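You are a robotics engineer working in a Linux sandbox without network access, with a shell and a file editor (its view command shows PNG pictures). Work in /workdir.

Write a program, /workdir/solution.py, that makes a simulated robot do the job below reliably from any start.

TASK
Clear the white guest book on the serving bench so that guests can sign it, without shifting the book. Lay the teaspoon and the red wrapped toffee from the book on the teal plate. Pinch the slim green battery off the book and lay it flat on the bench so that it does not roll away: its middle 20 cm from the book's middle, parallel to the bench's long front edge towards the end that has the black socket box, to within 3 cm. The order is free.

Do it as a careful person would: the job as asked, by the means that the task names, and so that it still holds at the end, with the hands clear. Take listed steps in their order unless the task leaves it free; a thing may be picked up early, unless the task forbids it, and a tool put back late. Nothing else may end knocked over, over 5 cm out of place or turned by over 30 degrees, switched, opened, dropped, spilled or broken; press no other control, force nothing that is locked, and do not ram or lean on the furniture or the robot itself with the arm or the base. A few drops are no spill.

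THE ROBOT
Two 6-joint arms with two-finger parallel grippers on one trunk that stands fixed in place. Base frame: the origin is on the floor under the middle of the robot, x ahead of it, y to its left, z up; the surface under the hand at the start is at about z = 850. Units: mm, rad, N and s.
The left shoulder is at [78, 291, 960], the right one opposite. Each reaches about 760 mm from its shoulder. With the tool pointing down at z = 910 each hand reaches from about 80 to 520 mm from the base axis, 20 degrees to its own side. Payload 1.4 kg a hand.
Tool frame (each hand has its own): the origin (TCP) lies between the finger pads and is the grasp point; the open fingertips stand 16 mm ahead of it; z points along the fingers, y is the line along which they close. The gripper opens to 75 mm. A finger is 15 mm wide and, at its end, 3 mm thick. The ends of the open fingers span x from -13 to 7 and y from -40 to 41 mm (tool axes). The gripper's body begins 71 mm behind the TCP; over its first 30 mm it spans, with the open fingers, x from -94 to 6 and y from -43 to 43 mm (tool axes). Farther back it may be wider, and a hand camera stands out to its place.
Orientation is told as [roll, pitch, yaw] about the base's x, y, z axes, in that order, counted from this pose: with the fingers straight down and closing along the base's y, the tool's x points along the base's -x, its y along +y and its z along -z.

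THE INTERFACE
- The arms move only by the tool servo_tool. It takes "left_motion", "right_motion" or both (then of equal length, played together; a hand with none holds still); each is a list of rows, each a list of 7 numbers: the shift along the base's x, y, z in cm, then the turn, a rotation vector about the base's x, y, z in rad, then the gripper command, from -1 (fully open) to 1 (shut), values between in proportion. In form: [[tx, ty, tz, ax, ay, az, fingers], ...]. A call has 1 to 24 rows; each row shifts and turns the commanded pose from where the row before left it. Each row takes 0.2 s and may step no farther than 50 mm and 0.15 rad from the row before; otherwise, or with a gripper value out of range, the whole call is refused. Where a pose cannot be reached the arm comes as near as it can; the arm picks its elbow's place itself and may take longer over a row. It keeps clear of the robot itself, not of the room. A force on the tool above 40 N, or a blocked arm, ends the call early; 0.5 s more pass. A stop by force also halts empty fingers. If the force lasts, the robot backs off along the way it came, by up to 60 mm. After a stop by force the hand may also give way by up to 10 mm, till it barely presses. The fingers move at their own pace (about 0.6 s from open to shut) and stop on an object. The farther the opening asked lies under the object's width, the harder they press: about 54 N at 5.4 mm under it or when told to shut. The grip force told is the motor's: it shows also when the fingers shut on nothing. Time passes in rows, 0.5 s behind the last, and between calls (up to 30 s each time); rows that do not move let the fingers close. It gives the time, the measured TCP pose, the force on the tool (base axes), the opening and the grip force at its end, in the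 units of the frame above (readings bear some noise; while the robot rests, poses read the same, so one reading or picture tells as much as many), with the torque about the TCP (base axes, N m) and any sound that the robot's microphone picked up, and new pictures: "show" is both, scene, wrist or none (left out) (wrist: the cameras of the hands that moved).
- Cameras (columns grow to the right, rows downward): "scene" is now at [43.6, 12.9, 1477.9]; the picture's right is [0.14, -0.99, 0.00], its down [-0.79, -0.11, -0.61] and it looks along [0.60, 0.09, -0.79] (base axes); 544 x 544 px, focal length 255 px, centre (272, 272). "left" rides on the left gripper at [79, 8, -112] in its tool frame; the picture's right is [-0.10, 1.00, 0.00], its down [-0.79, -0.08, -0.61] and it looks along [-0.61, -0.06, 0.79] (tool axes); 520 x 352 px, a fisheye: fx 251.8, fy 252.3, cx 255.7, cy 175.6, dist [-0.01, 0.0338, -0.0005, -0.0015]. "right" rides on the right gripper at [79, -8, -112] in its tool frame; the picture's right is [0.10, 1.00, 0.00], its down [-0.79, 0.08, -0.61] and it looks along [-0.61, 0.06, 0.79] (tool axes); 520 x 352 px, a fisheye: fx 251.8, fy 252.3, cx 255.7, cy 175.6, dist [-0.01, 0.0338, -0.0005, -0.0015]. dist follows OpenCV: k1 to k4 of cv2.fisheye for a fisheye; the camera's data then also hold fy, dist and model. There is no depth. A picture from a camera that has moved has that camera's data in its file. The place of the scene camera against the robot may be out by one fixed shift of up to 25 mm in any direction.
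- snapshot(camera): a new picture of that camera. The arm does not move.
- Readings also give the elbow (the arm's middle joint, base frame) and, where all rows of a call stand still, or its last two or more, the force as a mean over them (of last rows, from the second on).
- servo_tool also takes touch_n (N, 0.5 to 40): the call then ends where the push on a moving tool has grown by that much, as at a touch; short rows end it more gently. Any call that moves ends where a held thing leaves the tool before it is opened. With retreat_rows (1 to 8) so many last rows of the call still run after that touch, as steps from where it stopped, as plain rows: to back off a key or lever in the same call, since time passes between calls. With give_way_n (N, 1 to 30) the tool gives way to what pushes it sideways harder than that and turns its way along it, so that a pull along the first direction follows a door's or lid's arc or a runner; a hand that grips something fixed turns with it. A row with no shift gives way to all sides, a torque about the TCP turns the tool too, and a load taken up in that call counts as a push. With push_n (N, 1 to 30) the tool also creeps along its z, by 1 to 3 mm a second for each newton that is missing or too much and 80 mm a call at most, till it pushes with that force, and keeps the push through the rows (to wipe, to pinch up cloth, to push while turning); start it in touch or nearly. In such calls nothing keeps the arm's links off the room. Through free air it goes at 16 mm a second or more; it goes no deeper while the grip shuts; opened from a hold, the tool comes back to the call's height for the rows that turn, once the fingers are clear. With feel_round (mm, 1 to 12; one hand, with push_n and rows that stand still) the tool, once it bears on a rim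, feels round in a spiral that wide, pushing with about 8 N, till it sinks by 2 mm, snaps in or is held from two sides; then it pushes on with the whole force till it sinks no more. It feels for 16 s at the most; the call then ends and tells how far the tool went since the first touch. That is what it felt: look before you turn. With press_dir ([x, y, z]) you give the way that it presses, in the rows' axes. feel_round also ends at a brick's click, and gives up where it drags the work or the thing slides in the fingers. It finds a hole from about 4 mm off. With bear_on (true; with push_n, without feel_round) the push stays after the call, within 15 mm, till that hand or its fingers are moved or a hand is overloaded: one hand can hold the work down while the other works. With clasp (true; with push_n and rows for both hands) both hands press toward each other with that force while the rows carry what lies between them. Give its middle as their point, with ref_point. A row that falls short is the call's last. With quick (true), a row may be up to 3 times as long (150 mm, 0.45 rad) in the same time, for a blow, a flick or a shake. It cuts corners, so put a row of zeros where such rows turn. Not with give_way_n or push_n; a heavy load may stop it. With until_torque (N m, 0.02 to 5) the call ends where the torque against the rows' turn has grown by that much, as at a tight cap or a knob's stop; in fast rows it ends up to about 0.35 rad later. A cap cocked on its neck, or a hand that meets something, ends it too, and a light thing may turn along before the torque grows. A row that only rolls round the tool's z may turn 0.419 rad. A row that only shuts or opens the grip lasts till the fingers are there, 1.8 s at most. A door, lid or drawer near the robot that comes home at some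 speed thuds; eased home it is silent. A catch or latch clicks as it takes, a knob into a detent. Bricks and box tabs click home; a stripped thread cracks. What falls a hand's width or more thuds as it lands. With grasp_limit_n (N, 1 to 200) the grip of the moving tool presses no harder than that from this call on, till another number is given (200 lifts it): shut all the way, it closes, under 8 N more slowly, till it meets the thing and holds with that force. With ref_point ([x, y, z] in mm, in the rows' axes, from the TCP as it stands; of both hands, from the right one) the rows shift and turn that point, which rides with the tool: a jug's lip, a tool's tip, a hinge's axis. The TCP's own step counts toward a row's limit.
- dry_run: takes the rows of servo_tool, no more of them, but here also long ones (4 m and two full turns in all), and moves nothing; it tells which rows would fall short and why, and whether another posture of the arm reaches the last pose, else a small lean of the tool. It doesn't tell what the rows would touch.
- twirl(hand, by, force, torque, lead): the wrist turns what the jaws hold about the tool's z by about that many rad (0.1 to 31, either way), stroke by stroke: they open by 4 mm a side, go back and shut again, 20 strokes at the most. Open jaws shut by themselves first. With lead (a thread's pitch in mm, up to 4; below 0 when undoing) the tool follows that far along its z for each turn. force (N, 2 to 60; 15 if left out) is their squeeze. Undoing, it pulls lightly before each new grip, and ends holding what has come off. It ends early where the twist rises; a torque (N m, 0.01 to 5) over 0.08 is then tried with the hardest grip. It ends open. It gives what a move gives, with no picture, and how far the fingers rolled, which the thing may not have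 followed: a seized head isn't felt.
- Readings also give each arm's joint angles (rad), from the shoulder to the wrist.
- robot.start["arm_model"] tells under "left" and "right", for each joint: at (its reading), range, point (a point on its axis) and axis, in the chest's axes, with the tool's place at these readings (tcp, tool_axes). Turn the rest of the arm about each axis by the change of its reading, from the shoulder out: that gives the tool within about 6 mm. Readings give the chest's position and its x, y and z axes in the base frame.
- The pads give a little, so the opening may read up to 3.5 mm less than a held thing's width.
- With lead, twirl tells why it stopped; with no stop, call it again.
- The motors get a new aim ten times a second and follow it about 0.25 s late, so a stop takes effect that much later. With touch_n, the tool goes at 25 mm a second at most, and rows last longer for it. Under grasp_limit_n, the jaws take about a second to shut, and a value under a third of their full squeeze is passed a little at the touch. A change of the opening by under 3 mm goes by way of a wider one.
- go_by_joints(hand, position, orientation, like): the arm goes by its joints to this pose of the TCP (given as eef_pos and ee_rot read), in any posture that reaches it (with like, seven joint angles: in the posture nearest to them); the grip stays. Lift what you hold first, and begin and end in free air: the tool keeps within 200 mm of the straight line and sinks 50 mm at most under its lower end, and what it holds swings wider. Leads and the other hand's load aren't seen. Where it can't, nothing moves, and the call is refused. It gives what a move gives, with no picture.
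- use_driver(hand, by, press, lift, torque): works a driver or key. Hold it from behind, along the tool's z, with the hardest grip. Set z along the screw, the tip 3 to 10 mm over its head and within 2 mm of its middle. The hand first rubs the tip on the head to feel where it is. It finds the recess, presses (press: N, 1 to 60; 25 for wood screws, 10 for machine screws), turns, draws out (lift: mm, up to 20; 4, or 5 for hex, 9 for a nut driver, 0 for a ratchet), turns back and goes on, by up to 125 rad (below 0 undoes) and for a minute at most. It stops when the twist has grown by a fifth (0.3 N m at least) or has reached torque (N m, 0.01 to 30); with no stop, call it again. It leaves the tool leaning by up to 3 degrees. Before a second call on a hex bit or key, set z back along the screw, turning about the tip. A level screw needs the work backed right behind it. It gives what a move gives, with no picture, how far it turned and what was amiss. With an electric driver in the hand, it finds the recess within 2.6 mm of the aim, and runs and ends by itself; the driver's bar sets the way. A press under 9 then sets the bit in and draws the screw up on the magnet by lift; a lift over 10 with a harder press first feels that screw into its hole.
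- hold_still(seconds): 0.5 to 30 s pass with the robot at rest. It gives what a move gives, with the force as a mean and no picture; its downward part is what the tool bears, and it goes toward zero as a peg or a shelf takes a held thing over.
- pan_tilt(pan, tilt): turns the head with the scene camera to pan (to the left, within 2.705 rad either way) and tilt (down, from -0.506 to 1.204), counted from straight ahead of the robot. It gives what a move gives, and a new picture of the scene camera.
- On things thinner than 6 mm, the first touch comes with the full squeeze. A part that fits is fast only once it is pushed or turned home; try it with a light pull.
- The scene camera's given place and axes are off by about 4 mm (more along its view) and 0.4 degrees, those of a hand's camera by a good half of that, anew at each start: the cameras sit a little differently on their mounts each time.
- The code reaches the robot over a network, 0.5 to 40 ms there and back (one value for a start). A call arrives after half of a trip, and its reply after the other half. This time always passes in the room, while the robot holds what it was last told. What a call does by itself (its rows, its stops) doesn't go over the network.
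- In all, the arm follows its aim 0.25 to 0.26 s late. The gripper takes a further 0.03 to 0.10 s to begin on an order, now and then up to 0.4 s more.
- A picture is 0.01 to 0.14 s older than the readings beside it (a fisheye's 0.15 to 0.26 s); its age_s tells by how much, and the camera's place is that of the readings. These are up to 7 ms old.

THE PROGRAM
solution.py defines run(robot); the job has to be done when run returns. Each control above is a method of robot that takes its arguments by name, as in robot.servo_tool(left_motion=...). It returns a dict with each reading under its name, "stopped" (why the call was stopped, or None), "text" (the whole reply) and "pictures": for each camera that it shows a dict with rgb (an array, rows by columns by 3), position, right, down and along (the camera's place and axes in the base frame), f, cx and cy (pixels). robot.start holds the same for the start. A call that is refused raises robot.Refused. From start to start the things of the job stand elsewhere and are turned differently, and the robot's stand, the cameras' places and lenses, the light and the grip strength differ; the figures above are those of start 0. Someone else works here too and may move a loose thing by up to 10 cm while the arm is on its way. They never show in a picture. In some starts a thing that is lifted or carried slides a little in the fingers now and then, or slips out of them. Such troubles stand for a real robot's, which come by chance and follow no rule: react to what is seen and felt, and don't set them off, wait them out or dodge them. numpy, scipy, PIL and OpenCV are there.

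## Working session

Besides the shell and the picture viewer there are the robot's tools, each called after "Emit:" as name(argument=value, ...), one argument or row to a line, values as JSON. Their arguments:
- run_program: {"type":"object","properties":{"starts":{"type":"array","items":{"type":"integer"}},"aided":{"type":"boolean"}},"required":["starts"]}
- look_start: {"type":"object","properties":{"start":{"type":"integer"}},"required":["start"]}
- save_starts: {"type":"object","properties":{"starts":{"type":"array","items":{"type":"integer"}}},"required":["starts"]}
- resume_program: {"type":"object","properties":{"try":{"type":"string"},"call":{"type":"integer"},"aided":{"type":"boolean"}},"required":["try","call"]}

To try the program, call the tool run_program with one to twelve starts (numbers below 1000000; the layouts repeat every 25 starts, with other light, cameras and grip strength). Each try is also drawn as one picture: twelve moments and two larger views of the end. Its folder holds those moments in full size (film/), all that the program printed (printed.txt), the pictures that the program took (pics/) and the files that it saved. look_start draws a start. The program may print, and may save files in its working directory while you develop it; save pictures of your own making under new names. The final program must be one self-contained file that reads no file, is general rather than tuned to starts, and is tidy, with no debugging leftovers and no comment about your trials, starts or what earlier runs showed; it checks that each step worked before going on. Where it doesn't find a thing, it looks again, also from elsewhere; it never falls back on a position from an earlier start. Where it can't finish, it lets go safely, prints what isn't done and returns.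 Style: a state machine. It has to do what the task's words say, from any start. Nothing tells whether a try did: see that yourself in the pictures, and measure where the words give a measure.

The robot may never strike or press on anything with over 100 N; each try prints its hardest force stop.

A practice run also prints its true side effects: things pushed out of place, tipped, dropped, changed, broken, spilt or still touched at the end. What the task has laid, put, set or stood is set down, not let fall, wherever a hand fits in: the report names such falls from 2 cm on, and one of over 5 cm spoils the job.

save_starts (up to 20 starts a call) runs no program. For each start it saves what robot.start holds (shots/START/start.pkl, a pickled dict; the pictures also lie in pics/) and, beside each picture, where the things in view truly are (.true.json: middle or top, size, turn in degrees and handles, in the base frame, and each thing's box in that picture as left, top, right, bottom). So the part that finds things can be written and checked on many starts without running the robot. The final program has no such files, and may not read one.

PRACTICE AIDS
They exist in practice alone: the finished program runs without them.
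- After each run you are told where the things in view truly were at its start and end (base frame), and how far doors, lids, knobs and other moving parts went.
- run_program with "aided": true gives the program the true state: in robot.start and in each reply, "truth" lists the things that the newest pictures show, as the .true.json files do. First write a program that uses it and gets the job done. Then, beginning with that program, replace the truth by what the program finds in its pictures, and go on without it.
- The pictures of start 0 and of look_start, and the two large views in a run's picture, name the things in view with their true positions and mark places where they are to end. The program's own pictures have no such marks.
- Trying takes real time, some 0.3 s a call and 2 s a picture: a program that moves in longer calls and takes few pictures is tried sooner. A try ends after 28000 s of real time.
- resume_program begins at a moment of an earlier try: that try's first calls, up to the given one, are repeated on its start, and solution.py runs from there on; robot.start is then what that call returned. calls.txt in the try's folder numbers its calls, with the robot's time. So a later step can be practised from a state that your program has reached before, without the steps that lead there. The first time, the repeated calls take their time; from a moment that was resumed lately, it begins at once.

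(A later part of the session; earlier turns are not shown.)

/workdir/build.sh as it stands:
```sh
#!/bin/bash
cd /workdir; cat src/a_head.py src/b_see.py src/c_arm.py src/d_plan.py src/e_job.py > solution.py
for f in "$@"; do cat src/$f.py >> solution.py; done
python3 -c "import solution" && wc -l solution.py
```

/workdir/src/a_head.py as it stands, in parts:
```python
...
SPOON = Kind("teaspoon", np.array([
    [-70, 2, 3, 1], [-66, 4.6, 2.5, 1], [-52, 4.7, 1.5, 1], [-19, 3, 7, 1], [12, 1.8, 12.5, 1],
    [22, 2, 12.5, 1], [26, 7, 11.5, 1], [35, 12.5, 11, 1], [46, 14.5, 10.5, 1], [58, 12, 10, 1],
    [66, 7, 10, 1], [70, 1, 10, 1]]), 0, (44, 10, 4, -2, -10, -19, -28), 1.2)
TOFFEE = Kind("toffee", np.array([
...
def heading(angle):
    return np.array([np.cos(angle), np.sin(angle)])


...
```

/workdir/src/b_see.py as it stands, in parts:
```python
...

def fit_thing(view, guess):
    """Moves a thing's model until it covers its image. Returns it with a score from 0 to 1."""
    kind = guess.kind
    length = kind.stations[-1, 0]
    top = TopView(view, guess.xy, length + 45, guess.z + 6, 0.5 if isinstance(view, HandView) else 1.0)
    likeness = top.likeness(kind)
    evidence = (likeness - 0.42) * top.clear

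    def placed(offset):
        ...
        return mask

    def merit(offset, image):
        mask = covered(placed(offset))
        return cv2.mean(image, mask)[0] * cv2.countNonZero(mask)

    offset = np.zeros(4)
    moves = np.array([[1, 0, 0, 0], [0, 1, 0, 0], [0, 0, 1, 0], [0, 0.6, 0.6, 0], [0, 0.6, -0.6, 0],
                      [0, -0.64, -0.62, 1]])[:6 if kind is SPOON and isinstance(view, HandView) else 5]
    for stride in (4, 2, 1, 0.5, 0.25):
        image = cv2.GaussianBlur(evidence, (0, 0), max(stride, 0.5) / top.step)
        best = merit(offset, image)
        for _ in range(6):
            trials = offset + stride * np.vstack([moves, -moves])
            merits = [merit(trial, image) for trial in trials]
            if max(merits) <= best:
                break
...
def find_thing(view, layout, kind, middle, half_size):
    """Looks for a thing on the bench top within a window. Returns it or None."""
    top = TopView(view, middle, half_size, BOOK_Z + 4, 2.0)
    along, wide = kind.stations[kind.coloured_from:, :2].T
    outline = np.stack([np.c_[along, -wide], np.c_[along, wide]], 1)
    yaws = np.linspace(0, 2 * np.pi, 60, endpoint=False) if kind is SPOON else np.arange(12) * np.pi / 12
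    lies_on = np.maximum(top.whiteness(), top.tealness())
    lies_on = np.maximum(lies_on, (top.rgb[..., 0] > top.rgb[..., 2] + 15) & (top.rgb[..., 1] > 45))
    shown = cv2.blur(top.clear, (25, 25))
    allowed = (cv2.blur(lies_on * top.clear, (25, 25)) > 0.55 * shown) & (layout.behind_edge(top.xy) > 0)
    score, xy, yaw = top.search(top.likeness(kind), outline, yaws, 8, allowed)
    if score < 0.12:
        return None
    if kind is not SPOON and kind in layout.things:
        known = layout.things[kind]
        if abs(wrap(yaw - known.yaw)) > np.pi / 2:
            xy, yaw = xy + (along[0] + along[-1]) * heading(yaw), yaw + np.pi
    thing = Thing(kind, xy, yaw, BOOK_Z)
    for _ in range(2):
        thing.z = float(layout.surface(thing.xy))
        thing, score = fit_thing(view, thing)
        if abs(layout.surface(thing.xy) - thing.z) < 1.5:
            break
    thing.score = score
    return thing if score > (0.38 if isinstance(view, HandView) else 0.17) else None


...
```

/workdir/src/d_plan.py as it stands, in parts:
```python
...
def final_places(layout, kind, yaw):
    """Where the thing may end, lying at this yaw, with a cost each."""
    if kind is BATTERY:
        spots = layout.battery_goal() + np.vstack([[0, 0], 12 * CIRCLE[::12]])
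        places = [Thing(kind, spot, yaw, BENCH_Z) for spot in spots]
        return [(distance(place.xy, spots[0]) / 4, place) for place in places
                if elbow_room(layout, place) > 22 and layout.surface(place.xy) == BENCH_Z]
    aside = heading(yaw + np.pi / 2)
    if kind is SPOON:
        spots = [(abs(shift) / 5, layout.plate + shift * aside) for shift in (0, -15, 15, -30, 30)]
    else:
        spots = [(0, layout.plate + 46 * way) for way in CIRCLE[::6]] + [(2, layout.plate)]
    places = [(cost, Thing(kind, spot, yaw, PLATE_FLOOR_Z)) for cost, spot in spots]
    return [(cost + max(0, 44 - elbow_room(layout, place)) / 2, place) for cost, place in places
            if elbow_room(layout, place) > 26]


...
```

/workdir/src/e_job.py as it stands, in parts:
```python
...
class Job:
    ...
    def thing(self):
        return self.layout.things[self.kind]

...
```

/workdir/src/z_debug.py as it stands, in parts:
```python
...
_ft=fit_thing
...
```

```bash
cd /workdir; cat src/e_job.py src/z_debug.py
```

```text
# ---------------------------------------------------------------- the job

class State(Enum):
    SURVEY = auto()
    CHOOSE = auto()
    APPROACH = auto()
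    STRADDLE = auto()
    PINCH = auto()
    CARRY = auto()
    SET_DOWN = auto()
    RELEASE = auto()
    RECOVER = auto()
    FINISH = auto()
    END = auto()


class Job:
    HEAD_POSES = ((0.1, 0.95), (-0.2, 0.85), (0.35, 1.05), (0.0, 0.7))
    MOST_ATTEMPTS = 6
    GRIP_FORCE = 25.0

    def __init__(self, robot):
        self.robot = robot
        self.arms = [Arm(robot, side) for side in ("left", "right")]
        self.layout = None
        self.attempts = dict.fromkeys(KINDS, 0)
        self.kind = self.transfer = None
        self.held_at = None         # the point under the held thing's middle, in the tool
        self.troubles = 0

    def run(self):
        state = State.SURVEY
        while state is not State.END:
            try:
                state = getattr(self, state.name.lower())()
            except (Interrupted, self.robot.Refused) as trouble:
                print(f"{state.name.lower()}: {trouble}")
                self.troubles += 1
                state = State.END if state is State.FINISH else State.RECOVER
        left = [kind.name for kind in KINDS if not (self.layout and self.layout.in_place(kind))]
        print("Not done: " + ", ".join(left) if left else "Done: the book is clear and all things are in place.")

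    @property
    def arm(self):
        return self.transfer.arm

    @property
    def thing(self):
        return self.layout.things[self.kind]

    def holding(self):
        return self.held_at is not None and self.arm.gap > self.kind.least_gap

    def look(self, arm):
        """Takes a hand picture and corrects the hand's error and the plate's place from it."""
        layout, view = self.layout, arm.view()
        guess = np.r_[arm.error, layout.book, layout.book_yaw, layout.plate]
        view.correct(guess)
        if not arm.error_known:
            top = TopView(view, layout.book, 190, BOOK_Z, 2.5)
            _, book, _ = top.search(top.whiteness(), BOOK_OUTLINE, [layout.book_yaw], 15,
                                    distance(top.xy, layout.book) < 50)
            guess[:2] += layout.book - book
            view.correct(guess)
        top = TopView(view, layout.plate, 240, PLATE_RIM_Z, 2.5)
        score, plate, _ = top.search(top.tealness(), PLATE_OUTLINE, [0], 15, distance(top.xy, layout.plate) < 130)
        if score > 0.45 and distance(plate, layout.plate) > 12:
            guess[9:] = plate
        shift, turn = (4, 0.02) if arm.error_known else (10, 0.05)
        spread = np.array([shift] * 3 + [turn] * 3 + [0.01, 0.01, 1e-4, 6, 6])
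        state, on_book, on_plate = align(view, guess, spread)
        if on_book < 22 and not (arm.error_known and on_plate >= 22):
            view.correct(arm.error)
            return view, False
        arm.error, arm.error_known = state[:6], True
        if on_plate >= 22:
            layout.plate = state[9:]
        return view, True

    def sight(self):
        """Looks at the thing in hand's reach and its neighbours. Returns how far it has shifted."""
        view, aligned = self.look(self.arm)
        if not aligned and not self.arm.error_known:
            raise Interrupted("the book isn't where it was")
        before = self.thing
        for kind, known in list(self.layout.things.items()):
            if distance(known.xy, before.xy) < 130:
                thing, score = fit_thing(view, known)
                if score < 0.45 or self.layout.surface(thing.xy) != known.z:
                    thing = find_thing(view, self.layout, kind, known.xy, 130 + kind.stations[-1, 0])
                if thing:
                    self.layout.things[kind] = thing
                elif kind is self.kind:
                    raise Interrupted(f"the {kind.name} isn't where it was")
        return distance(self.thing.xy, before.xy)

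    def survey(self):
        """With both hands out of the way, maps the bench; looks from elsewhere for what's missing."""
        for arm in self.arms:
            arm.park()
        self.layout = None
        for pan, tilt in self.HEAD_POSES:
            layout = map_bench(self.robot.pan_tilt(pan=pan, tilt=tilt)["pictures"]["scene"])
            if layout and self.layout:
                self.layout.things = {**layout.things, **self.layout.things}
            self.layout = self.layout or layout
            if self.layout and len(self.layout.things) == len(KINDS):
                break
        return State.CHOOSE if self.layout else State.FINISH

    def choose(self):
        """Takes the first thing that is out of place and can be got at."""
        transfers = []
        for kind in KINDS:
            if kind in self.layout.things and not self.layout.in_place(kind) \
                    and self.attempts[kind] < self.MOST_ATTEMPTS:
                transfer = plan_transfer(self.layout, self.arms, self.layout.things[kind])
                if transfer:
                    transfers.append(transfer)
                    if transfer.cost < 25:
                        break
        if not transfers:
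            return State.FINISH
        self.transfer = min(transfers, key=lambda transfer: transfer.cost)
        self.kind = self.transfer.goal.kind
        self.attempts[self.kind] += 1
        return State.APPROACH

    def approach(self):
        """Hovers over the thing and looks, until the thing is where the hand expects it."""
        arm = self.arm
        for _ in range(4):
            tcp, tool = self.transfer.grip.pose(self.thing)
            tcp[2] = max(tcp[2] + LOOK_HEIGHT - 10, BOOK_Z + 56)
            if arm.parked:
                back = 60 * (arm.shoulder - tcp[:2]) / distance(arm.shoulder, tcp[:2])
                arm.move(tcp + [*back, 35], tool, 26)
            arm.opening = self.transfer.grip.opening
            arm.move(tcp, tool, 14)
            self.sight()
            transfer = plan_transfer(self.layout, [arm], self.thing)
            if transfer is None or transfer.cost > self.transfer.cost + 30:
                raise Interrupted(f"the {self.kind.name} needs another plan")
            self.transfer = transfer
            goal, goal_tool = transfer.grip.pose(self.thing)
            if distance(goal[:2], arm.tcp[:2]) < 35 and distance(rotation_vector(goal_tool @ arm.tool.T), 0) < 0.3:
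                return State.STRADDLE
        raise Interrupted(f"the {self.kind.name} doesn't keep still")

    def straddle(self):
        """Lowers the open fingers round the thing, just clear of what it lies on."""
        arm, grip = self.arm, self.transfer.grip
        arm.opening = grip.opening
        tcp, tool = grip.pose(self.thing)
        arm.move(tcp + READY_HEIGHT * UP, tool, 7)
        if self.sight() > 8:
            return State.APPROACH
        for _ in range(3):
            arm.creep(grip.pose(self.thing)[0], np.array([2, 2, 1.2]))
            if self.sight() > 8:
                arm.rise_to(tcp[2] + READY_HEIGHT + 10)
                return State.APPROACH
            tcp, tool = grip.pose(self.thing)
            if distance(tcp[:2], arm.tcp[:2]) < 4 and abs(tcp[2] - arm.tcp[2]) < 1.8:
                return State.PINCH
        raise Interrupted(f"the fingers don't get round the {self.kind.name}")

    def pinch(self):
        """Centres the fingers, so that closing doesn't push the thing, and shuts them."""
        arm = self.arm
        for _ in range(10):
            thing, line = self.thing, arm.tool[:, 1]
            off_centre = (at_height(thing.point(self.transfer.grip.along), thing.z + 7) - arm.tcp) @ line
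            if abs(off_centre) < (0.4 if self.kind is SPOON else 1.2):
                break
            arm.shift(np.clip(off_centre, -1, 1) * line)
            self.sight()
        self.held_at = arm.tool.T @ (at_height(thing.xy, thing.z) - arm.tcp)
        arm.set_fingers(0, 6, grasp_limit_n=self.GRIP_FORCE)
        if not self.holding():
            raise Interrupted(f"the fingers missed the {self.kind.name}")
        return State.CARRY

    def goal_pose(self, lift):
        goal = self.transfer.goal
        tool = tool_axes(self.transfer.goal_tilt, goal.yaw + self.transfer.grip.yaw)
        return at_height(goal.xy, goal.z + lift) - tool @ self.held_at, tool

    def carry(self):
        """Carries the thing just clear of what is on the way, and checks that the goal holds."""
        arm, layout = self.arm, self.layout
        for _ in range(3):
            goal, start = self.transfer.goal, arm.tcp + arm.tool @ self.held_at
            way = np.linspace(start[:2], goal.xy, 30)[:, None, None]
            reach = self.kind.stations[-1, 0] + 15
            swept = way + np.multiply.outer(np.linspace(0, reach, 8), CIRCLE[::4])
            clear_z = layout.top(swept, self.kind).max() + 12
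            arm.rise_to(arm.tcp[2] + clear_z - start[2], 5)
            arm.move(*self.goal_pose(clear_z - goal.z), 13)
            if not self.holding():
                raise Interrupted(f"the {self.kind.name} has slipped out")
            plate = layout.plate
            self.look(arm)
            if self.kind is BATTERY or goal.z != PLATE_FLOOR_Z:
                return State.SET_DOWN
            goal.xy = goal.xy + layout.plate - plate
            if distance(layout.plate, plate) < 15:
                return State.SET_DOWN
        raise Interrupted("the plate doesn't keep still")

    def set_down(self):
        arm = self.arm
        arm.move(*self.goal_pose(18), 6)
        arm.creep(self.goal_pose(4)[0], 2)
        if not arm.touch_down(self.goal_pose(0)[0][2]):
            raise Interrupted(f"nothing bears the {self.kind.name}")
        return State.RELEASE

    def release(self):
        """Opens a little and lets the thing come to rest between the fingers, then draws off."""
        arm = self.arm
        self.held_at = None
        width = arm.gap
        arm.set_fingers(width + 5, 5)
        arm.set_fingers(max(self.transfer.grip.opening, width + 12), 3)
        arm.rise_to(arm.tcp[2] + 25, 4)
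        return State.SURVEY

    def recover(self):
        """Lets go safely of whatever is held, and starts again from a fresh look."""
        if self.troubles > 14:
            return State.FINISH
        if self.transfer and self.arm.opening == 0:
            if self.holding():
                under = self.arm.tcp + self.arm.tool @ self.held_at
                self.arm.touch_down(self.arm.tcp[2] - under[2] + self.layout.surface(under[:2]))
                return State.RELEASE
            self.held_at = None
            self.arm.set_fingers(self.transfer.grip.opening, 3)
        return State.SURVEY

    def finish(self):
        for arm in self.arms:
            arm.park()
        return State.END


def run(robot):
    Job(robot).run()


# ======== development only ========
import pickle as _pk, time as _time
_LOG=[]; _EV=[]
_N={'teaspoon':'teaspoon','toffee':'wrapped toffee','battery':'aa battery'}
def _f(a,n=1): return np.round(np.asarray(a,float),n).tolist()
class _Spy:
    def __init__(s,r): s._r=r; s.start=r.start; s.Refused=r.Refused; s.truth={}; s.t=0; s.n=0; s._see(r.start)
    def _see(s,rep):
        s.t=rep['t']
        s.truth.update({t['name']:t for t in rep.get('truth',[])})
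    def __getattr__(s,name):
        def call(**kw):
            rep=getattr(s._r,name)(**kw); s.n+=1; s._see(rep); _LOG.append((name,kw,rep))
            if rep.get('stopped') or 'sound' in rep['text']: print('   !!',s.t,[l for l in rep['text'].split('\n') if not l.startswith(('left_','right_','chest','head','t:'))])
            return rep
        return call
def _wrap(cls,name,after):
    f=getattr(cls,name)
    def g(self,*a,**k):
        out=f(self,*a,**k); after(self,out,*a,**k); return out
    setattr(cls,name,g)
def _things(job):
    L=job.layout;T=job.robot.truth;out=[]
    d=L.book-T['guest book']['centre'][:2] if 'guest book' in T else np.zeros(2)
    for k,t in L.things.items():
        x=f"{k.name[:3]} {_f(t.xy-d)} {np.degrees(wrap(t.yaw)):.1f} z{t.z:.0f} s{getattr(t,'score',0):.2f}"
        if _N[k.name] in T: u=T[_N[k.name]]; x+=f" (true {_f(u['centre'],0)} {u['yaw']:.0f} tilt {u['tilt']})"
        out.append(x)
    return ' | '.join(out)
for _s in State:
    if _s is not State.END:
        def _mk(name,f):
            def g(self):
                print(f'[{self.robot.t:.1f} #{self.robot.n}] {name}'); return f(self)
            return g
        setattr(Job,_s.name.lower(),_mk(_s.name,getattr(Job,_s.name.lower())))
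_al=align
def align(view,guess,spread):
    out=_al(view,guess,spread); s=out[0]
    _EV.append(dict(n=len(_LOG),state=s,guess=guess,origin=view.origin,axes=view.axes))
    print('    align',_f(s[:3]),_f(np.degrees(s[3:6])),'plate',_f(s[9:]-s[6:8]),int(out[1]),int(out[2])); return out
_ft=fit_thing
def fit_thing(view,guess):
    t,s=_ft(view,guess); t.score=s; return t,s
_wrap(Job,'sight',lambda j,o: print('    sight',_things(j),'mount',_f([m-j.arm.mount for m in j.arm.fitted_mounts[-1:]]),len(j.arm.fitted_mounts)))
_wrap(Job,'survey',lambda j,o: j.layout and print('    survey book',_f(j.layout.book),'edge',_f(np.degrees(j.layout.edge_yaw)),_f(j.layout.book[0]-j.layout.edge_offset),_things(j),'goal miss',_f(j.layout.things[BATTERY].xy-j.layout.battery_goal()) if BATTERY in j.layout.things else None))
def _tr(j,o):
    t=j.transfer
    if t and o is not State.FINISH: print('    plan',j.kind.name,t.arm.side,'along',t.grip.along,'aside',t.grip.aside,'yaw',_f(np.degrees(wrap(t.grip.yaw))),'open',_f(t.grip.opening),'tilt',_f(np.degrees([t.grip.tilt,t.goal_tilt])),'goal',_f(t.goal.xy),_f(np.degrees(wrap(t.goal.yaw))),'cost',_f(t.cost))
_wrap(Job,'choose',_tr);_wrap(Job,'approach',_tr)
_wrap(Arm,'move',lambda a,o,p,R,*x: print('      move',_f(p,0),'err',_f(a.tcp-p),_f(np.degrees(rotation_vector(a.tool@R.T))),'elbow',_f(a.angles[2],2)))
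_wrap(Arm,'shift',lambda a,o,d: print('        shift',_f(d),_f(a.tcp)))
_wrap(Arm,'creep',lambda a,o,p,w: print('      creep',o,'err',_f(a.tcp-p)))
_wrap(Arm,'set_fingers',lambda a,o,*x,**k: print('      fingers',_f(x[0]),'gap',a.gap,a.reading('grasp_force'),_f(a.tcp)))
_wrap(Arm,'touch_down',lambda a,o,z: print('      touch',o,'z-expected',_f(a.tcp[2]-z),_f([r[2][a.side+'_eef_pos'][2]+a.error[2]-z for r in _LOG[-9:]])))
def run(robot):
    t0=_time.process_time(); job=Job(_Spy(robot))
    try: job.run()
    finally:
        print('cpu',round(_time.process_time()-t0,1)); _pk.dump(dict(start=robot.start,log=_LOG,ev=_EV),open('log.pkl','wb'))
```

```bash
cd /workdir; python3 - <<'E'
import re
p='src/a_head.py'; s=open(p).read()
s=s.replace("(44, 10, 4, -2, -10, -19, -28)","(10, 4, -2, -10, -19, -28)")
open(p,'w').write(s)
p='src/b_see.py'; s=open(p).read()
s=s.replace("def fit_thing(view, guess):","def fit_thing(view, guess, rolling=False):")
s=s.replace("[:6 if kind is SPOON and isinstance(view, HandView) else 5]","[:6 if rolling else 5]")
s=s.replace("    thing.score = score\n","")
open(p,'w').write(s)
p='src/d_plan.py'; s=open(p).read()
s=s.replace("""        spots = [(abs(shift) / 5, layout.plate + shift * aside) for shift in (0, -15, 15, -30, 30)]""","""        middle = layout.plate + 6 * heading(yaw)
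        spots = [(abs(shift) / 5, middle + shift * aside) for shift in (0, -15, 15, -30, 30)]""")
open(p,'w').write(s)
p='src/z_debug.py'; s=open(p).read()
s=s.replace("""def fit_thing(view,guess):
    t,s=_ft(view,guess);""","""def fit_thing(view,guess,*a,**k):
    t,s=_ft(view,guess,*a,**k);""")
open(p,'w').write(s)
E
./build.sh z_debug; cat t_scene.py; time python3 t_scene.py | tail -50
```

```text
1190 solution.py
import json,pickle,time,numpy as np
exec(open('src/a_head.py').read()+open('src/b_see.py').read())
N={'teaspoon':'teaspoon','toffee':'wrapped toffee','battery':'aa battery'}
for i in range(40):
    s=pickle.load(open(f'shots/{i}/start.pkl','rb'))
    T={t['name']:t for c in ('scene','left','right') for t in json.load(open(f'shots/{i}/pics/000_{c}.true.json'))['things']}
    t0=time.time();L=map_bench(s['pictures']['scene'])
    if L is None: print(i,None); continue
    d=L.book-T['guest book']['centre'][:2]
    print(i,f'{time.time()-t0:.1f}s',d.round(0),np.degrees(L.book_yaw).round(1),'pl',(L.plate-d-T['side plate']['centre'][:2]).round(0),'edge',np.degrees(L.edge_yaw).round(1),round(L.edge_offset-d[0]-T['serving bench left end']['top'][0]),
      *[f"{k.name[:3]} {(t.xy-d-T[N[k.name]]['centre'][:2]).round(0)} {np.degrees(wrap(t.yaw)):.0f} {t.score:.2f}" for k,t in L.things.items() if N[k.name] in T])
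0 NoneTraceback (most recent call last):
  File "/workdir/t_scene.py", line 11, in <module>
    *[f"{k.name[:3]} {(t.xy-d-T[N[k.name]]['centre'][:2]).round(0)} {np.degrees(wrap(t.yaw)):.0f} {t.score:.2f}" for k,t in L.things.items() if N[k.name] in T])
                                                                                                   ^^^^^^^
AttributeError: 'Thing' object has no attribute 'score'

real	0m2.395s
user	0m2.339s
sys	0m0.227s
```

```bash
cd /workdir; python3 - <<'E'
s=open('t_scene.py').read()
s=s.replace("for i in range(40):","""_ft=fit_thing
def fit_thing(view,guess,*a,**k):
    t,s=_ft(view,guess,*a,**k); t.score=s; return t,s
for i in range(40):""")
open('t_scene.py','w').write(s)
E
time python3 t_scene.py | tail -50
```

```text
0 None
1 1.1s [-12.  -7.] 0.0 pl [ 0. -2.] edge 0.0 -140 bat [2. 0.] -1 0.57 tea [-1. -1.] -0 0.69 tof [ 0. -1.] 0 0.56
2 1.2s [ 2. 15.] 0.1 pl [ 1. -2.] edge 0.0 -139 bat [3. 1.] -0 0.43 tea [-1. -1.] 0 0.63 tof [-1. -0.] -1 0.44
3 1.1s [ 2. 12.] -0.0 pl [-0. -1.] edge 0.5 -139 bat [ 3. -0.] -0 0.53 tea [-0. -1.] -0 0.61 tof [-0. -1.] 177 0.55
4 1.2s [-19.  -8.] -0.5 pl [ 3. -2.] edge -0.5 -138 bat [1. 1.] -0 0.48 tea [-0. -1.] -0 0.61 tof [ 0. -0.] 0 0.42
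5 1.2s [-4. 18.] 0.0 pl [ 1. -2.] edge 0.0 -139 bat [1. 1.] -0 0.45 tea [-1. -1.] 0 0.64 tof [ 0. -1.] 3 0.44
6 None
7 1.3s [ 2. 22.] 0.4 pl [-1. -2.] edge 0.5 -140 bat [ 1. -0.] 0 0.52 tea [-0. -1.] 0 0.71 tof [-0.  0.] -5 0.55
8 1.2s [ -6. -12.] 0.3 pl [-0. -1.] edge 0.5 -141 tea [-0. -0.] 0 0.64 tof [ 0. -0.] -2 0.54
9 1.2s [-2.  3.] -0.2 pl [ 2. -2.] edge 0.0 -140 bat [2. 0.] -1 0.36 tea [-0. -1.] 0 0.62 tof [ 0. -0.] -180 0.33
10 1.2s [ 3. -1.] 0.4 pl [-0. -3.] edge 0.5 -138 bat [-1.  1.] 0 0.43 tea [-1. -1.] 0 0.66 tof [-1.  0.] 2 0.37
11 None
12 None
13 None
14 None
15 None
16 1.2s [ -9. -10.] 0.0 pl [ 2. -1.] edge 0.0 -139 bat [3. 0.] 0 0.46 tea [ 1. -0.] -0 0.71 tof [1. 0.] 178 0.41
17 1.1s [7. 0.] -0.7 pl [ 2. -2.] edge -0.5 -140 bat [0. 1.] -6 0.35 tea [ 0. -2.] -1 0.58 tof [-0. -1.] 176 0.39
18 1.0s [10. -1.] -0.6 pl [ 2. -2.] edge -0.5 -139 bat [-2.  0.] 1 0.55 tea [ 0. -1.] -0 0.67 tof [-1. -1.] -1 0.58
19 None
20 1.1s [-12.  14.] -0.7 pl [ 4. -2.] edge -0.5 -139 bat [-1.  1.] -0 0.49 tea [ 0. -1.] -0 0.70 tof [ 0. -1.] 2 0.44
21 1.2s [ 8. -4.] -0.4 pl [ 2. -1.] edge 0.0 -140 bat [ 1. -0.] 0 0.51 tea [ 0. -1.] -0 0.69 tof [ 0. -0.] -2 0.56
22 1.2s [ 4. 10.] -0.0 pl [-2. -2.] edge 0.5 -142 bat [-1. -1.] -1 0.46 tea [-2. -1.] 0 0.63 tof [-1. -1.] 177 0.38
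23 1.2s [-3. 21.] -0.4 pl [ 3. -3.] edge 0.0 -139 bat [13.  1.] 179 0.34 tea [-1. -1.] -0 0.60 tof [-0. -1.] 176 0.35
24 1.2s [ 6. 19.] -0.2 pl [ 0. -2.] edge 0.0 -139 bat [ 59. 137.] 104 0.19 tea [-1. -1.] -0 0.64 tof [ 0. -1.] 8 0.39
25 None
26 1.2s [-6. 10.] -0.1 pl [ 1. -3.] edge 0.0 -139 bat [1. 1.] -0 0.34 tea [-2. -1.] 0 0.58 tof [ 0. -0.] -8 0.30
27 None
28 1.2s [-16.  -4.] 0.0 pl [ 2. -3.] edge 0.0 -138 bat [3. 1.] 0 0.33 tea [ 0. -1.] -0 0.58 tof [ 1. -1.] -11 0.22
29 1.1s [-2. -7.] -0.2 pl [ 2. -2.] edge 0.0 -139 bat [0. 0.] -0 0.59 tea [ 0. -1.] -0 0.70 tof [ 0. -0.] 0 0.51
30 1.1s [ 4. -5.] -0.3 pl [ 2. -2.] edge 0.0 -140 bat [0. 0.] -1 0.37 tea [-0. -1.] 0 0.65
31 None
32 None
33 None
34 1.1s [ 8. -3.] 0.2 pl [-2. -3.] edge 0.5 -142 bat [2. 0.] -1 0.23 tea [-1. -1.] 0 0.53 tof [ 1. -1.] 171 0.28
35 1.1s [-17.  -2.] -0.2 pl [ 1. -2.] edge 0.0 -139 bat [2. 0.] 0 0.44 tea [-0. -1.] -0 0.61 tof [ 0. -1.] 180 0.39
36 1.2s [11. -9.] -0.5 pl [ 3. -3.] edge -0.5 -140 bat [-2.  1.] 1 0.34 tea [-0. -2.] -1 0.56 tof [ 2. -1.] 170 0.27
37 1.2s [-7. -3.] -0.2 pl [ 1. -3.] edge 0.0 -139 bat [-1.  1.] -2 0.45 tea [-1. -1.] -0 0.57 tof [ 0. -1.] -178 0.39
38 None
39 1.3s [ 7. -0.] -0.5 pl [ 2. -2.] edge 0.0 -140 bat [ 0. -1.] 1 0.28 tea [-0. -2.] -1 0.57 tof [ 1. -1.] 3 0.34
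real	0m36.781s
user	0m33.176s
sys	0m1.693s
```

Emit:
run_program(
  starts=[0,1,18],
  aided=true,
)

```text
start 0: the program ran to its end; ended at 171 s after 134 calls; force stops 0; side effects: none; picture: runs/015_start0/film.png
truly, at the start (base frame, mm): teaspoon middle [518.0, 143.0, 868.0], turned 0.0 degrees; side plate middle [518.0, 309.0, 860.0], turned 172.0 degrees; wrapped toffee middle [518.0, 88.0, 867.0], turned 0.0 degrees; aa battery middle [518.0, 13.0, 868.0], turned 0.0 degrees; serving bench left end top [510.0, 50.0, 850.0], turned 0.0 degrees; tea bag middle [675.0, -390.0, 853.0]; guest book middle [518.0, 73.0, 855.0], turned 0.0 degrees; tea bag middle [665.0, -465.0, 853.0]; top serving bench drawer middle [657.0, -250.0, 660.0], slid to 0.0 (shut 0.0, open 638.0); mug middle [730.0, -540.0, 897.0], turned -110.0 degrees; milk jug middle [830.0, -380.0, 900.0], turned -100.0 degrees
truly, at the end (base frame, mm): teaspoon middle [526.0, 310.0, 863.0], turned -1.0 degrees; side plate middle [518.0, 309.0, 860.0], turned 172.0 degrees; wrapped toffee middle [521.0, 261.0, 862.0], turned -1.0 degrees; aa battery middle [518.0, -117.0, 857.0], turned 0.0 degrees; serving bench left end top [510.0, 50.0, 850.0], turned 0.0 degrees; tea bag middle [665.0, -465.0, 853.0]; tea bag middle [675.0, -390.0, 853.0]; kitchen scale tare button middle [674.0, 340.0, 869.0], slid to -0.0 (shut 0.0, open 2.0)
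truly, parts that move: top serving bench drawer slides from 0 (shut) to 638 (open) mm: 0 at the start, 0 to 0 on the way, 0 at the end; kitchen scale tare button slides from 0 (shut) to 2 (open) mm: -0 at the start, -0 to -0 on the way, -0 at the end; white lantern door turns from 0 (shut) to 120 (open) degrees: 0 at the start, 0 to 0 on the way, 0 at the end; white lantern carry ring turns from 0 (shut) to 95 (open) degrees: 0 at the start, 0 to 0 on the way, 0 at the end; left serving bench door turns from 0 (shut) to 108 (open) degrees: 0 at the start, 0 to 0 on the way, 0 at the end
13) | tea [525.8, 306.2] -0.8 z856 s0.54 (true [526.0, 309.0, 863.0] -1 tilt 5) | tof [517.2, 88.5] 179.7 z861 s0.84 (true [518.0, 88.0, 867.0] 0 tilt 0) mount [[-2.5, 1.5, 1.3]] 15
[137.9 #107] PINCH
      fingers 0.0 gap 14.5 20.9 [512.3, 81.8, 881.6]
[141.1 #108] CARRY
      move [512.0, 82.0, 904.0] err [-0.8, 0.5, -0.6] [-0.0, 0.1, 0.0] elbow 1.2
      move [515.0, 257.0, 904.0] err [-0.1, -0.8, -2.0] [-0.3, 0.1, 0.1] elbow 1.49
    align [-1.3, -8.1, 0.6] [1.8, -1.0, -0.5] plate [0.2, 235.4] 62 45
[146.8 #111] SET_DOWN
      move [513.0, 255.0, 896.0] err [0.6, -0.6, 1.4] [-0.0, -0.1, 0.1] elbow 1.51
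        shift [-0.4, 0.4, -6.0] [512.6, 254.8, 892.4]
        shift [0.2, -0.1, -6.0] [513.5, 254.8, 888.0]
        shift [-0.4, -0.1, -3.9] [512.1, 254.5, 884.7]
        shift [0.5, 0.1, -1.8] [512.4, 254.9, 884.2]
        shift [0.3, -0.2, -1.5] [513.4, 254.2, 884.1]
        shift [-0.3, 0.3, -1.4] [512.9, 254.3, 882.2]
      creep True err [-0.0, -0.3, 0.3]
        shift [-0.0, -0.0, -2.0] [514.2, 254.5, 882.4]
        shift [-0.0, -0.0, -2.0] [514.0, 253.9, 881.2]
        shift [-0.0, -0.0, -2.0] [513.5, 254.6, 879.1]
        shift [-0.0, -0.0, -2.0] [514.1, 254.3, 878.0]
        shift [-0.0, -0.0, -2.0] [513.9, 254.9, 875.5]
        shift [-0.0, -0.0, -2.0] [514.6, 254.4, 873.9]
        shift [-0.0, -0.0, -2.0] [514.7, 254.3, 873.8]
        shift [-0.0, -0.0, -2.0] [514.8, 254.2, 873.7]
        shift [0.0, 0.0, 4.6] [514.9, 254.2, 873.9]
      touch True z-expected -4.0 [4.5, 3.3, 1.2, 0.1, -2.4, -4.0, -4.1, -4.2, -4.0]
[158.9 #127] RELEASE
      fingers 19.5 gap 19.3 0.1 [514.4, 254.4, 872.6]
      fingers 37.0 gap 36.6 0.1 [514.4, 254.0, 872.6]
      move [514.0, 254.0, 898.0] err [1.1, 0.4, 1.4] [-0.1, -0.1, -0.1] elbow 1.52
[163.9 #130] SURVEY
      move [515.0, 254.0, 936.0] err [1.1, 0.2, -0.0] [-0.0, -0.1, 0.1] elbow 1.41
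      move [447.0, 262.0, 971.0] err [0.7, -0.9, 2.0] [-0.0, -0.5, 0.0] elbow 1.66
      move [290.0, 450.0, 1010.0] err [0.9, -0.8, -1.6] [0.1, 0.3, 0.3] elbow 1.64
    align [0.0, 0.0, -6.5] [0.1, 0.0, -0.0] plate [0.3, 234.4] 96 72
    survey book [516.7, 66.6] edge 0.0 148.0 bat [515.5, -113.8] -0.5 z850 s0.59 (true [518.0, -117.0, 857.0] 0 tilt 13) | tea [524.8, 306.5] 0.1 z856 s0.55 (true [526.0, 310.0, 863.0] -1 tilt 5) | tof [523.5, 259.4] -1.3 z856 s0.48 (true [521.0, 261.0, 862.0] -1 tilt 0) goal miss [-2.5, 13.2]
[170.5 #134] CHOOSE
[170.5 #134] FINISH
Done: the book is clear and all things are in place.
cpu 17.4

start 1: the program ran to its end; ended at 158 s after 118 calls; force stops 0; side effects: none; picture: runs/015_start1/film.png
truly, at the start (base frame, mm): teaspoon middle [557.0, 4.0, 868.0], turned 0.0 degrees; side plate middle [540.0, 178.0, 860.0], turned -102.0 degrees; wrapped toffee middle [557.0, -51.0, 867.0], turned 0.0 degrees; aa battery middle [557.0, -126.0, 868.0], turned 0.0 degrees; serving bench left end top [560.0, -50.0, 850.0], turned 0.0 degrees; guest book middle [557.0, -66.0, 855.0], turned 0.0 degrees
truly, at the end (base frame, mm): teaspoon middle [549.0, 177.0, 863.0], turned 0.0 degrees; side plate middle [540.0, 178.0, 860.0], turned -102.0 degrees; wrapped toffee middle [569.0, 218.0, 862.0], turned -1.0 degrees; aa battery middle [561.0, -267.0, 857.0], turned 3.0 degrees; serving bench left end top [560.0, -50.0, 850.0], turned 0.0 degrees
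truly, parts that move: top serving bench drawer slides from 0 (shut) to 638 (open) mm: 0 at the start, 0 to 0 on the way, 0 at the end; white lantern door turns from 0 (shut) to 120 (open) degrees: 0 at the start, 0 to 0 on the way, 0 at the end; kitchen scale tare button slides from 0 (shut) to 2 (open) mm: -0 at the start, -0 to -0 on the way, -0 at the end; white lantern carry ring turns from 0 (shut) to 95 (open) degrees: 0 at the start, 0 to 0 on the way, 0 at the end; left serving bench door turns from 0 (shut) to 108 (open) degrees: 0 at the start, 0 to 0 on the way, 0 at the end
, 0.3, -0.4]
    align [-16.4, -12.5, 9.5] [-0.4, -2.9, 0.0] plate [-17.9, 245.3] 87 29
    sight bat [559.8, -265.0] -0.1 z850 s0.61 (true [561.0, -267.0, 857.0] 3 tilt 13) | tea [547.8, 174.3] 0.2 z856 s0.59 (true [549.0, 177.0, 863.0] 0 tilt 0) | tof [554.1, -49.5] -3.6 z861 s0.75 (true [557.0, -51.0, 867.0] 0 tilt 0) mount [[0.1, 0.2, -1.6]] 9
[125.9 #94] PINCH
      fingers 0.0 gap 14.0 25.5 [538.8, -54.4, 883.2]
[128.9 #95] CARRY
      move [539.0, -54.0, 902.0] err [-0.9, 0.6, -2.9] [0.3, 0.4, -0.0] elbow 0.73
      move [548.0, 213.0, 902.0] err [-6.3, -1.1, -8.5] [0.4, 1.2, 0.1] elbow 1.49
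    align [-10.6, -11.7, 7.9] [1.5, -2.5, 0.3] plate [-14.9, 243.0] 28 42
[135.9 #98] SET_DOWN
      move [551.0, 211.0, 894.0] err [-0.3, -0.7, -3.4] [0.3, 0.0, -0.1] elbow 1.52
        shift [0.2, 0.4, -6.0] [551.0, 210.8, 887.6]
        shift [-0.1, 0.2, -4.9] [552.1, 210.7, 886.2]
        shift [-0.8, 0.3, -4.0] [551.1, 211.1, 883.0]
        shift [-0.2, 0.0, -1.9] [551.5, 211.1, 882.9]
        shift [-0.4, 0.0, -1.9] [551.2, 210.7, 881.2]
      creep True err [0.3, -0.5, 1.2]
        shift [-0.0, -0.0, -2.0] [551.2, 210.9, 880.1]
        shift [-0.0, -0.0, -2.0] [551.7, 210.8, 879.7]
        shift [-0.0, -0.0, -2.0] [552.3, 211.0, 878.7]
        shift [-0.0, -0.0, -2.0] [552.3, 211.2, 876.5]
        shift [-0.0, -0.0, -2.0] [553.2, 210.6, 876.6]
        shift [-0.0, -0.0, -2.0] [554.1, 210.7, 876.5]
        shift [0.0, 0.0, 6.4] [554.2, 210.7, 876.9]
      touch True z-expected 0.9 [6.9, 5.2, 4.1, 3.7, 2.7, 0.5, 0.6, 0.5, 0.9]
[146.0 #111] RELEASE
      fingers 18.9 gap 19.0 0.1 [552.1, 211.1, 875.4]
      fingers 37.0 gap 36.8 0.1 [552.0, 210.9, 875.4]
      move [552.0, 211.0, 900.0] err [1.8, -0.5, -1.2] [-0.1, 0.1, -0.1] elbow 1.52
[151.1 #114] SURVEY
      move [554.0, 210.0, 936.0] err [0.9, 0.2, -0.5] [-0.0, -0.0, 0.1] elbow 1.42
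      move [486.0, 223.0, 971.0] err [0.9, -1.0, 1.5] [-0.1, -0.8, -0.4] elbow 1.7
      move [290.0, 450.0, 1010.0] err [0.8, 0.1, 0.2] [0.0, 0.0, -0.3] elbow 1.61
    align [-0.0, -0.0, 4.9] [0.3, -0.1, -0.0] plate [-17.1, 241.9] 96 72
    survey book [545.2, -72.4] edge 0.0 137.0 bat [559.8, -265.0] -0.1 z850 s0.61 (true [561.0, -267.0, 857.0] 3 tilt 13) | tea [547.8, 174.3] 0.2 z856 s0.58 (true [549.0, 177.0, 863.0] 0 tilt 0) | tof [569.8, 215.2] 1.9 z856 s0.53 (true [569.0, 218.0, 862.0] -1 tilt 0) goal miss [2.8, 1.0]
[158.0 #118] CHOOSE
[158.0 #118] FINISH
Done: the book is clear and all things are in place.
cpu 16.3

start 18: the program ran to its end; ended at 150 s after 116 calls; force stops 0; side effects: none; picture: runs/015_start18/film.png
truly, at the start (base frame, mm): teaspoon middle [488.0, 58.0, 868.0], turned 0.0 degrees; side plate middle [473.0, 226.0, 860.0], turned 1.0 degrees; wrapped toffee middle [488.0, 3.0, 867.0], turned 0.0 degrees; aa battery middle [488.0, -72.0, 868.0], turned 0.0 degrees; serving bench left end top [460.0, 0.0, 850.0], turned 0.0 degrees; guest book middle [488.0, -12.0, 855.0], turned 0.0 degrees; kitchen scale tare button middle [624.0, 290.0, 869.0], slid to -0.0 (shut 0.0, open 2.0); kitchen scale middle [710.0, 345.0, 859.0], turned -90.0 degrees
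truly, at the end (base frame, mm): teaspoon middle [482.0, 227.0, 863.0], turned -2.0 degrees; side plate middle [473.0, 227.0, 860.0], turned 1.0 degrees; wrapped toffee middle [474.0, 180.0, 862.0], turned -1.0 degrees; aa battery middle [500.0, -199.0, 857.0], turned 1.0 degrees; serving bench left end top [460.0, 0.0, 850.0], turned 0.0 degrees; tea bag middle [615.0, -515.0, 853.0]; tea bag middle [625.0, -440.0, 853.0]; kitchen scale tare button middle [624.0, 290.0, 869.0], slid to -0.0 (shut 0.0, open 2.0); mug middle [680.0, -590.0, 897.0], turned -110.0 degrees
truly, parts that move: kitchen scale tare button slides from 0 (shut) to 2 (open) mm: -0 at the start, -0 to -0 on the way, -0 at the end; top serving bench drawer slides from 0 (shut) to 638 (open) mm: 0 at the start, 0 to 0 on the way, 0 at the end; white lantern door turns from 0 (shut) to 120 (open) degrees: 0 at the start, 0 to 0 on the way, 0 at the end; white lantern carry ring turns from 0 (shut) to 95 (open) degrees: 0 at the start, 0 to 0 on the way, 0 at the end
, -0.3, -5.9] [492.8, 2.4, 884.9]
        shift [0.1, 0.7, -2.0] [493.5, 3.4, 882.4]
      creep True err [0.6, -0.0, 0.5]
    align [9.0, 6.4, -3.5] [-0.0, 1.7, 0.5] plate [-11.1, 240.1] 83 31
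    sight bat [494.5, -196.2] 0.1 z850 s0.52 (true [500.0, -199.0, 857.0] 1 tilt 64) | tea [484.3, 223.6] -1.6 z856 s0.56 (true [482.0, 227.0, 863.0] -2 tilt 1) | tof [487.5, 3.3] -179.9 z861 s0.86 (true [488.0, 3.0, 867.0] 0 tilt 0) mount [[0.1, 1.7, 1.6]] 6
[121.5 #94] PINCH
      fingers 0.0 gap 14.6 25.1 [492.6, 4.5, 880.3]
[124.6 #95] CARRY
      move [493.0, 5.0, 902.0] err [1.1, -0.1, 0.2] [-0.2, -0.4, -0.1] elbow 0.98
      move [480.0, 182.0, 902.0] err [-0.9, -1.6, 0.4] [-0.4, 0.1, -0.2] elbow 1.68
    align [8.8, 1.3, -2.7] [-0.9, 1.3, 0.5] plate [-13.0, 237.6] 69 45
[130.3 #98] SET_DOWN
      move [478.0, 179.0, 894.0] err [0.2, -0.6, 1.8] [-0.3, -0.1, -0.6] elbow 1.7
        shift [-0.1, 0.4, -6.0] [477.2, 179.8, 888.4]
        shift [0.7, -0.4, -5.2] [478.6, 179.1, 884.5]
        shift [-0.2, 0.1, -2.7] [478.7, 179.1, 881.1]
      creep True err [0.4, -0.1, 0.8]
        shift [-0.0, -0.0, -2.0] [478.3, 179.5, 879.3]
        shift [-0.0, -0.0, -2.0] [478.9, 179.0, 878.6]
        shift [-0.0, -0.0, -2.0] [478.5, 179.1, 875.4]
        shift [-0.0, -0.0, -2.0] [479.0, 179.1, 873.9]
        shift [-0.0, -0.0, -2.0] [480.1, 179.0, 873.5]
        shift [-0.0, -0.0, -2.0] [480.2, 178.8, 873.5]
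        shift [0.0, 0.0, 4.2] [480.3, 178.9, 873.8]
      touch True z-expected -2.5 [8.2, 4.8, 3.0, 2.3, -0.9, -2.4, -2.8, -2.8, -2.5]
[138.6 #109] RELEASE
      fingers 19.6 gap 19.5 0.1 [481.0, 178.4, 873.7]
      fingers 37.0 gap 37.2 0.0 [480.9, 178.1, 873.8]
      move [481.0, 178.0, 899.0] err [0.7, 1.4, -1.3] [0.4, 0.2, 0.2] elbow 1.68
[143.6 #112] SURVEY
      move [482.0, 180.0, 936.0] err [-0.3, -0.5, 0.8] [-0.0, -0.1, 0.0] elbow 1.57
      move [414.0, 198.0, 971.0] err [0.2, 0.2, 0.6] [0.3, -0.1, -0.0] elbow 1.77
      move [290.0, 450.0, 1010.0] err [1.3, -0.4, -1.2] [-0.4, 0.1, -0.1] elbow 1.73
    align [0.0, -0.0, -0.8] [0.4, 0.1, -0.0] plate [-12.1, 236.3] 96 72
    survey book [497.3, -11.7] edge -0.5 166.9 bat [494.5, -196.2] -0.5 z850 s0.51 (true [500.0, -199.0, 857.0] 1 tilt 64) | tea [483.8, 224.0] -1.4 z856 s0.56 (true [482.0, 227.0, 863.0] -2 tilt 0) | tof [478.5, 177.8] 3.8 z856 s0.52 (true [474.0, 180.0, 862.0] -1 tilt 0) goal miss [8.2, 15.8]
[150.2 #116] CHOOSE
[150.2 #116] FINISH
Done: the book is clear and all things are in place.
cpu 14.0
```

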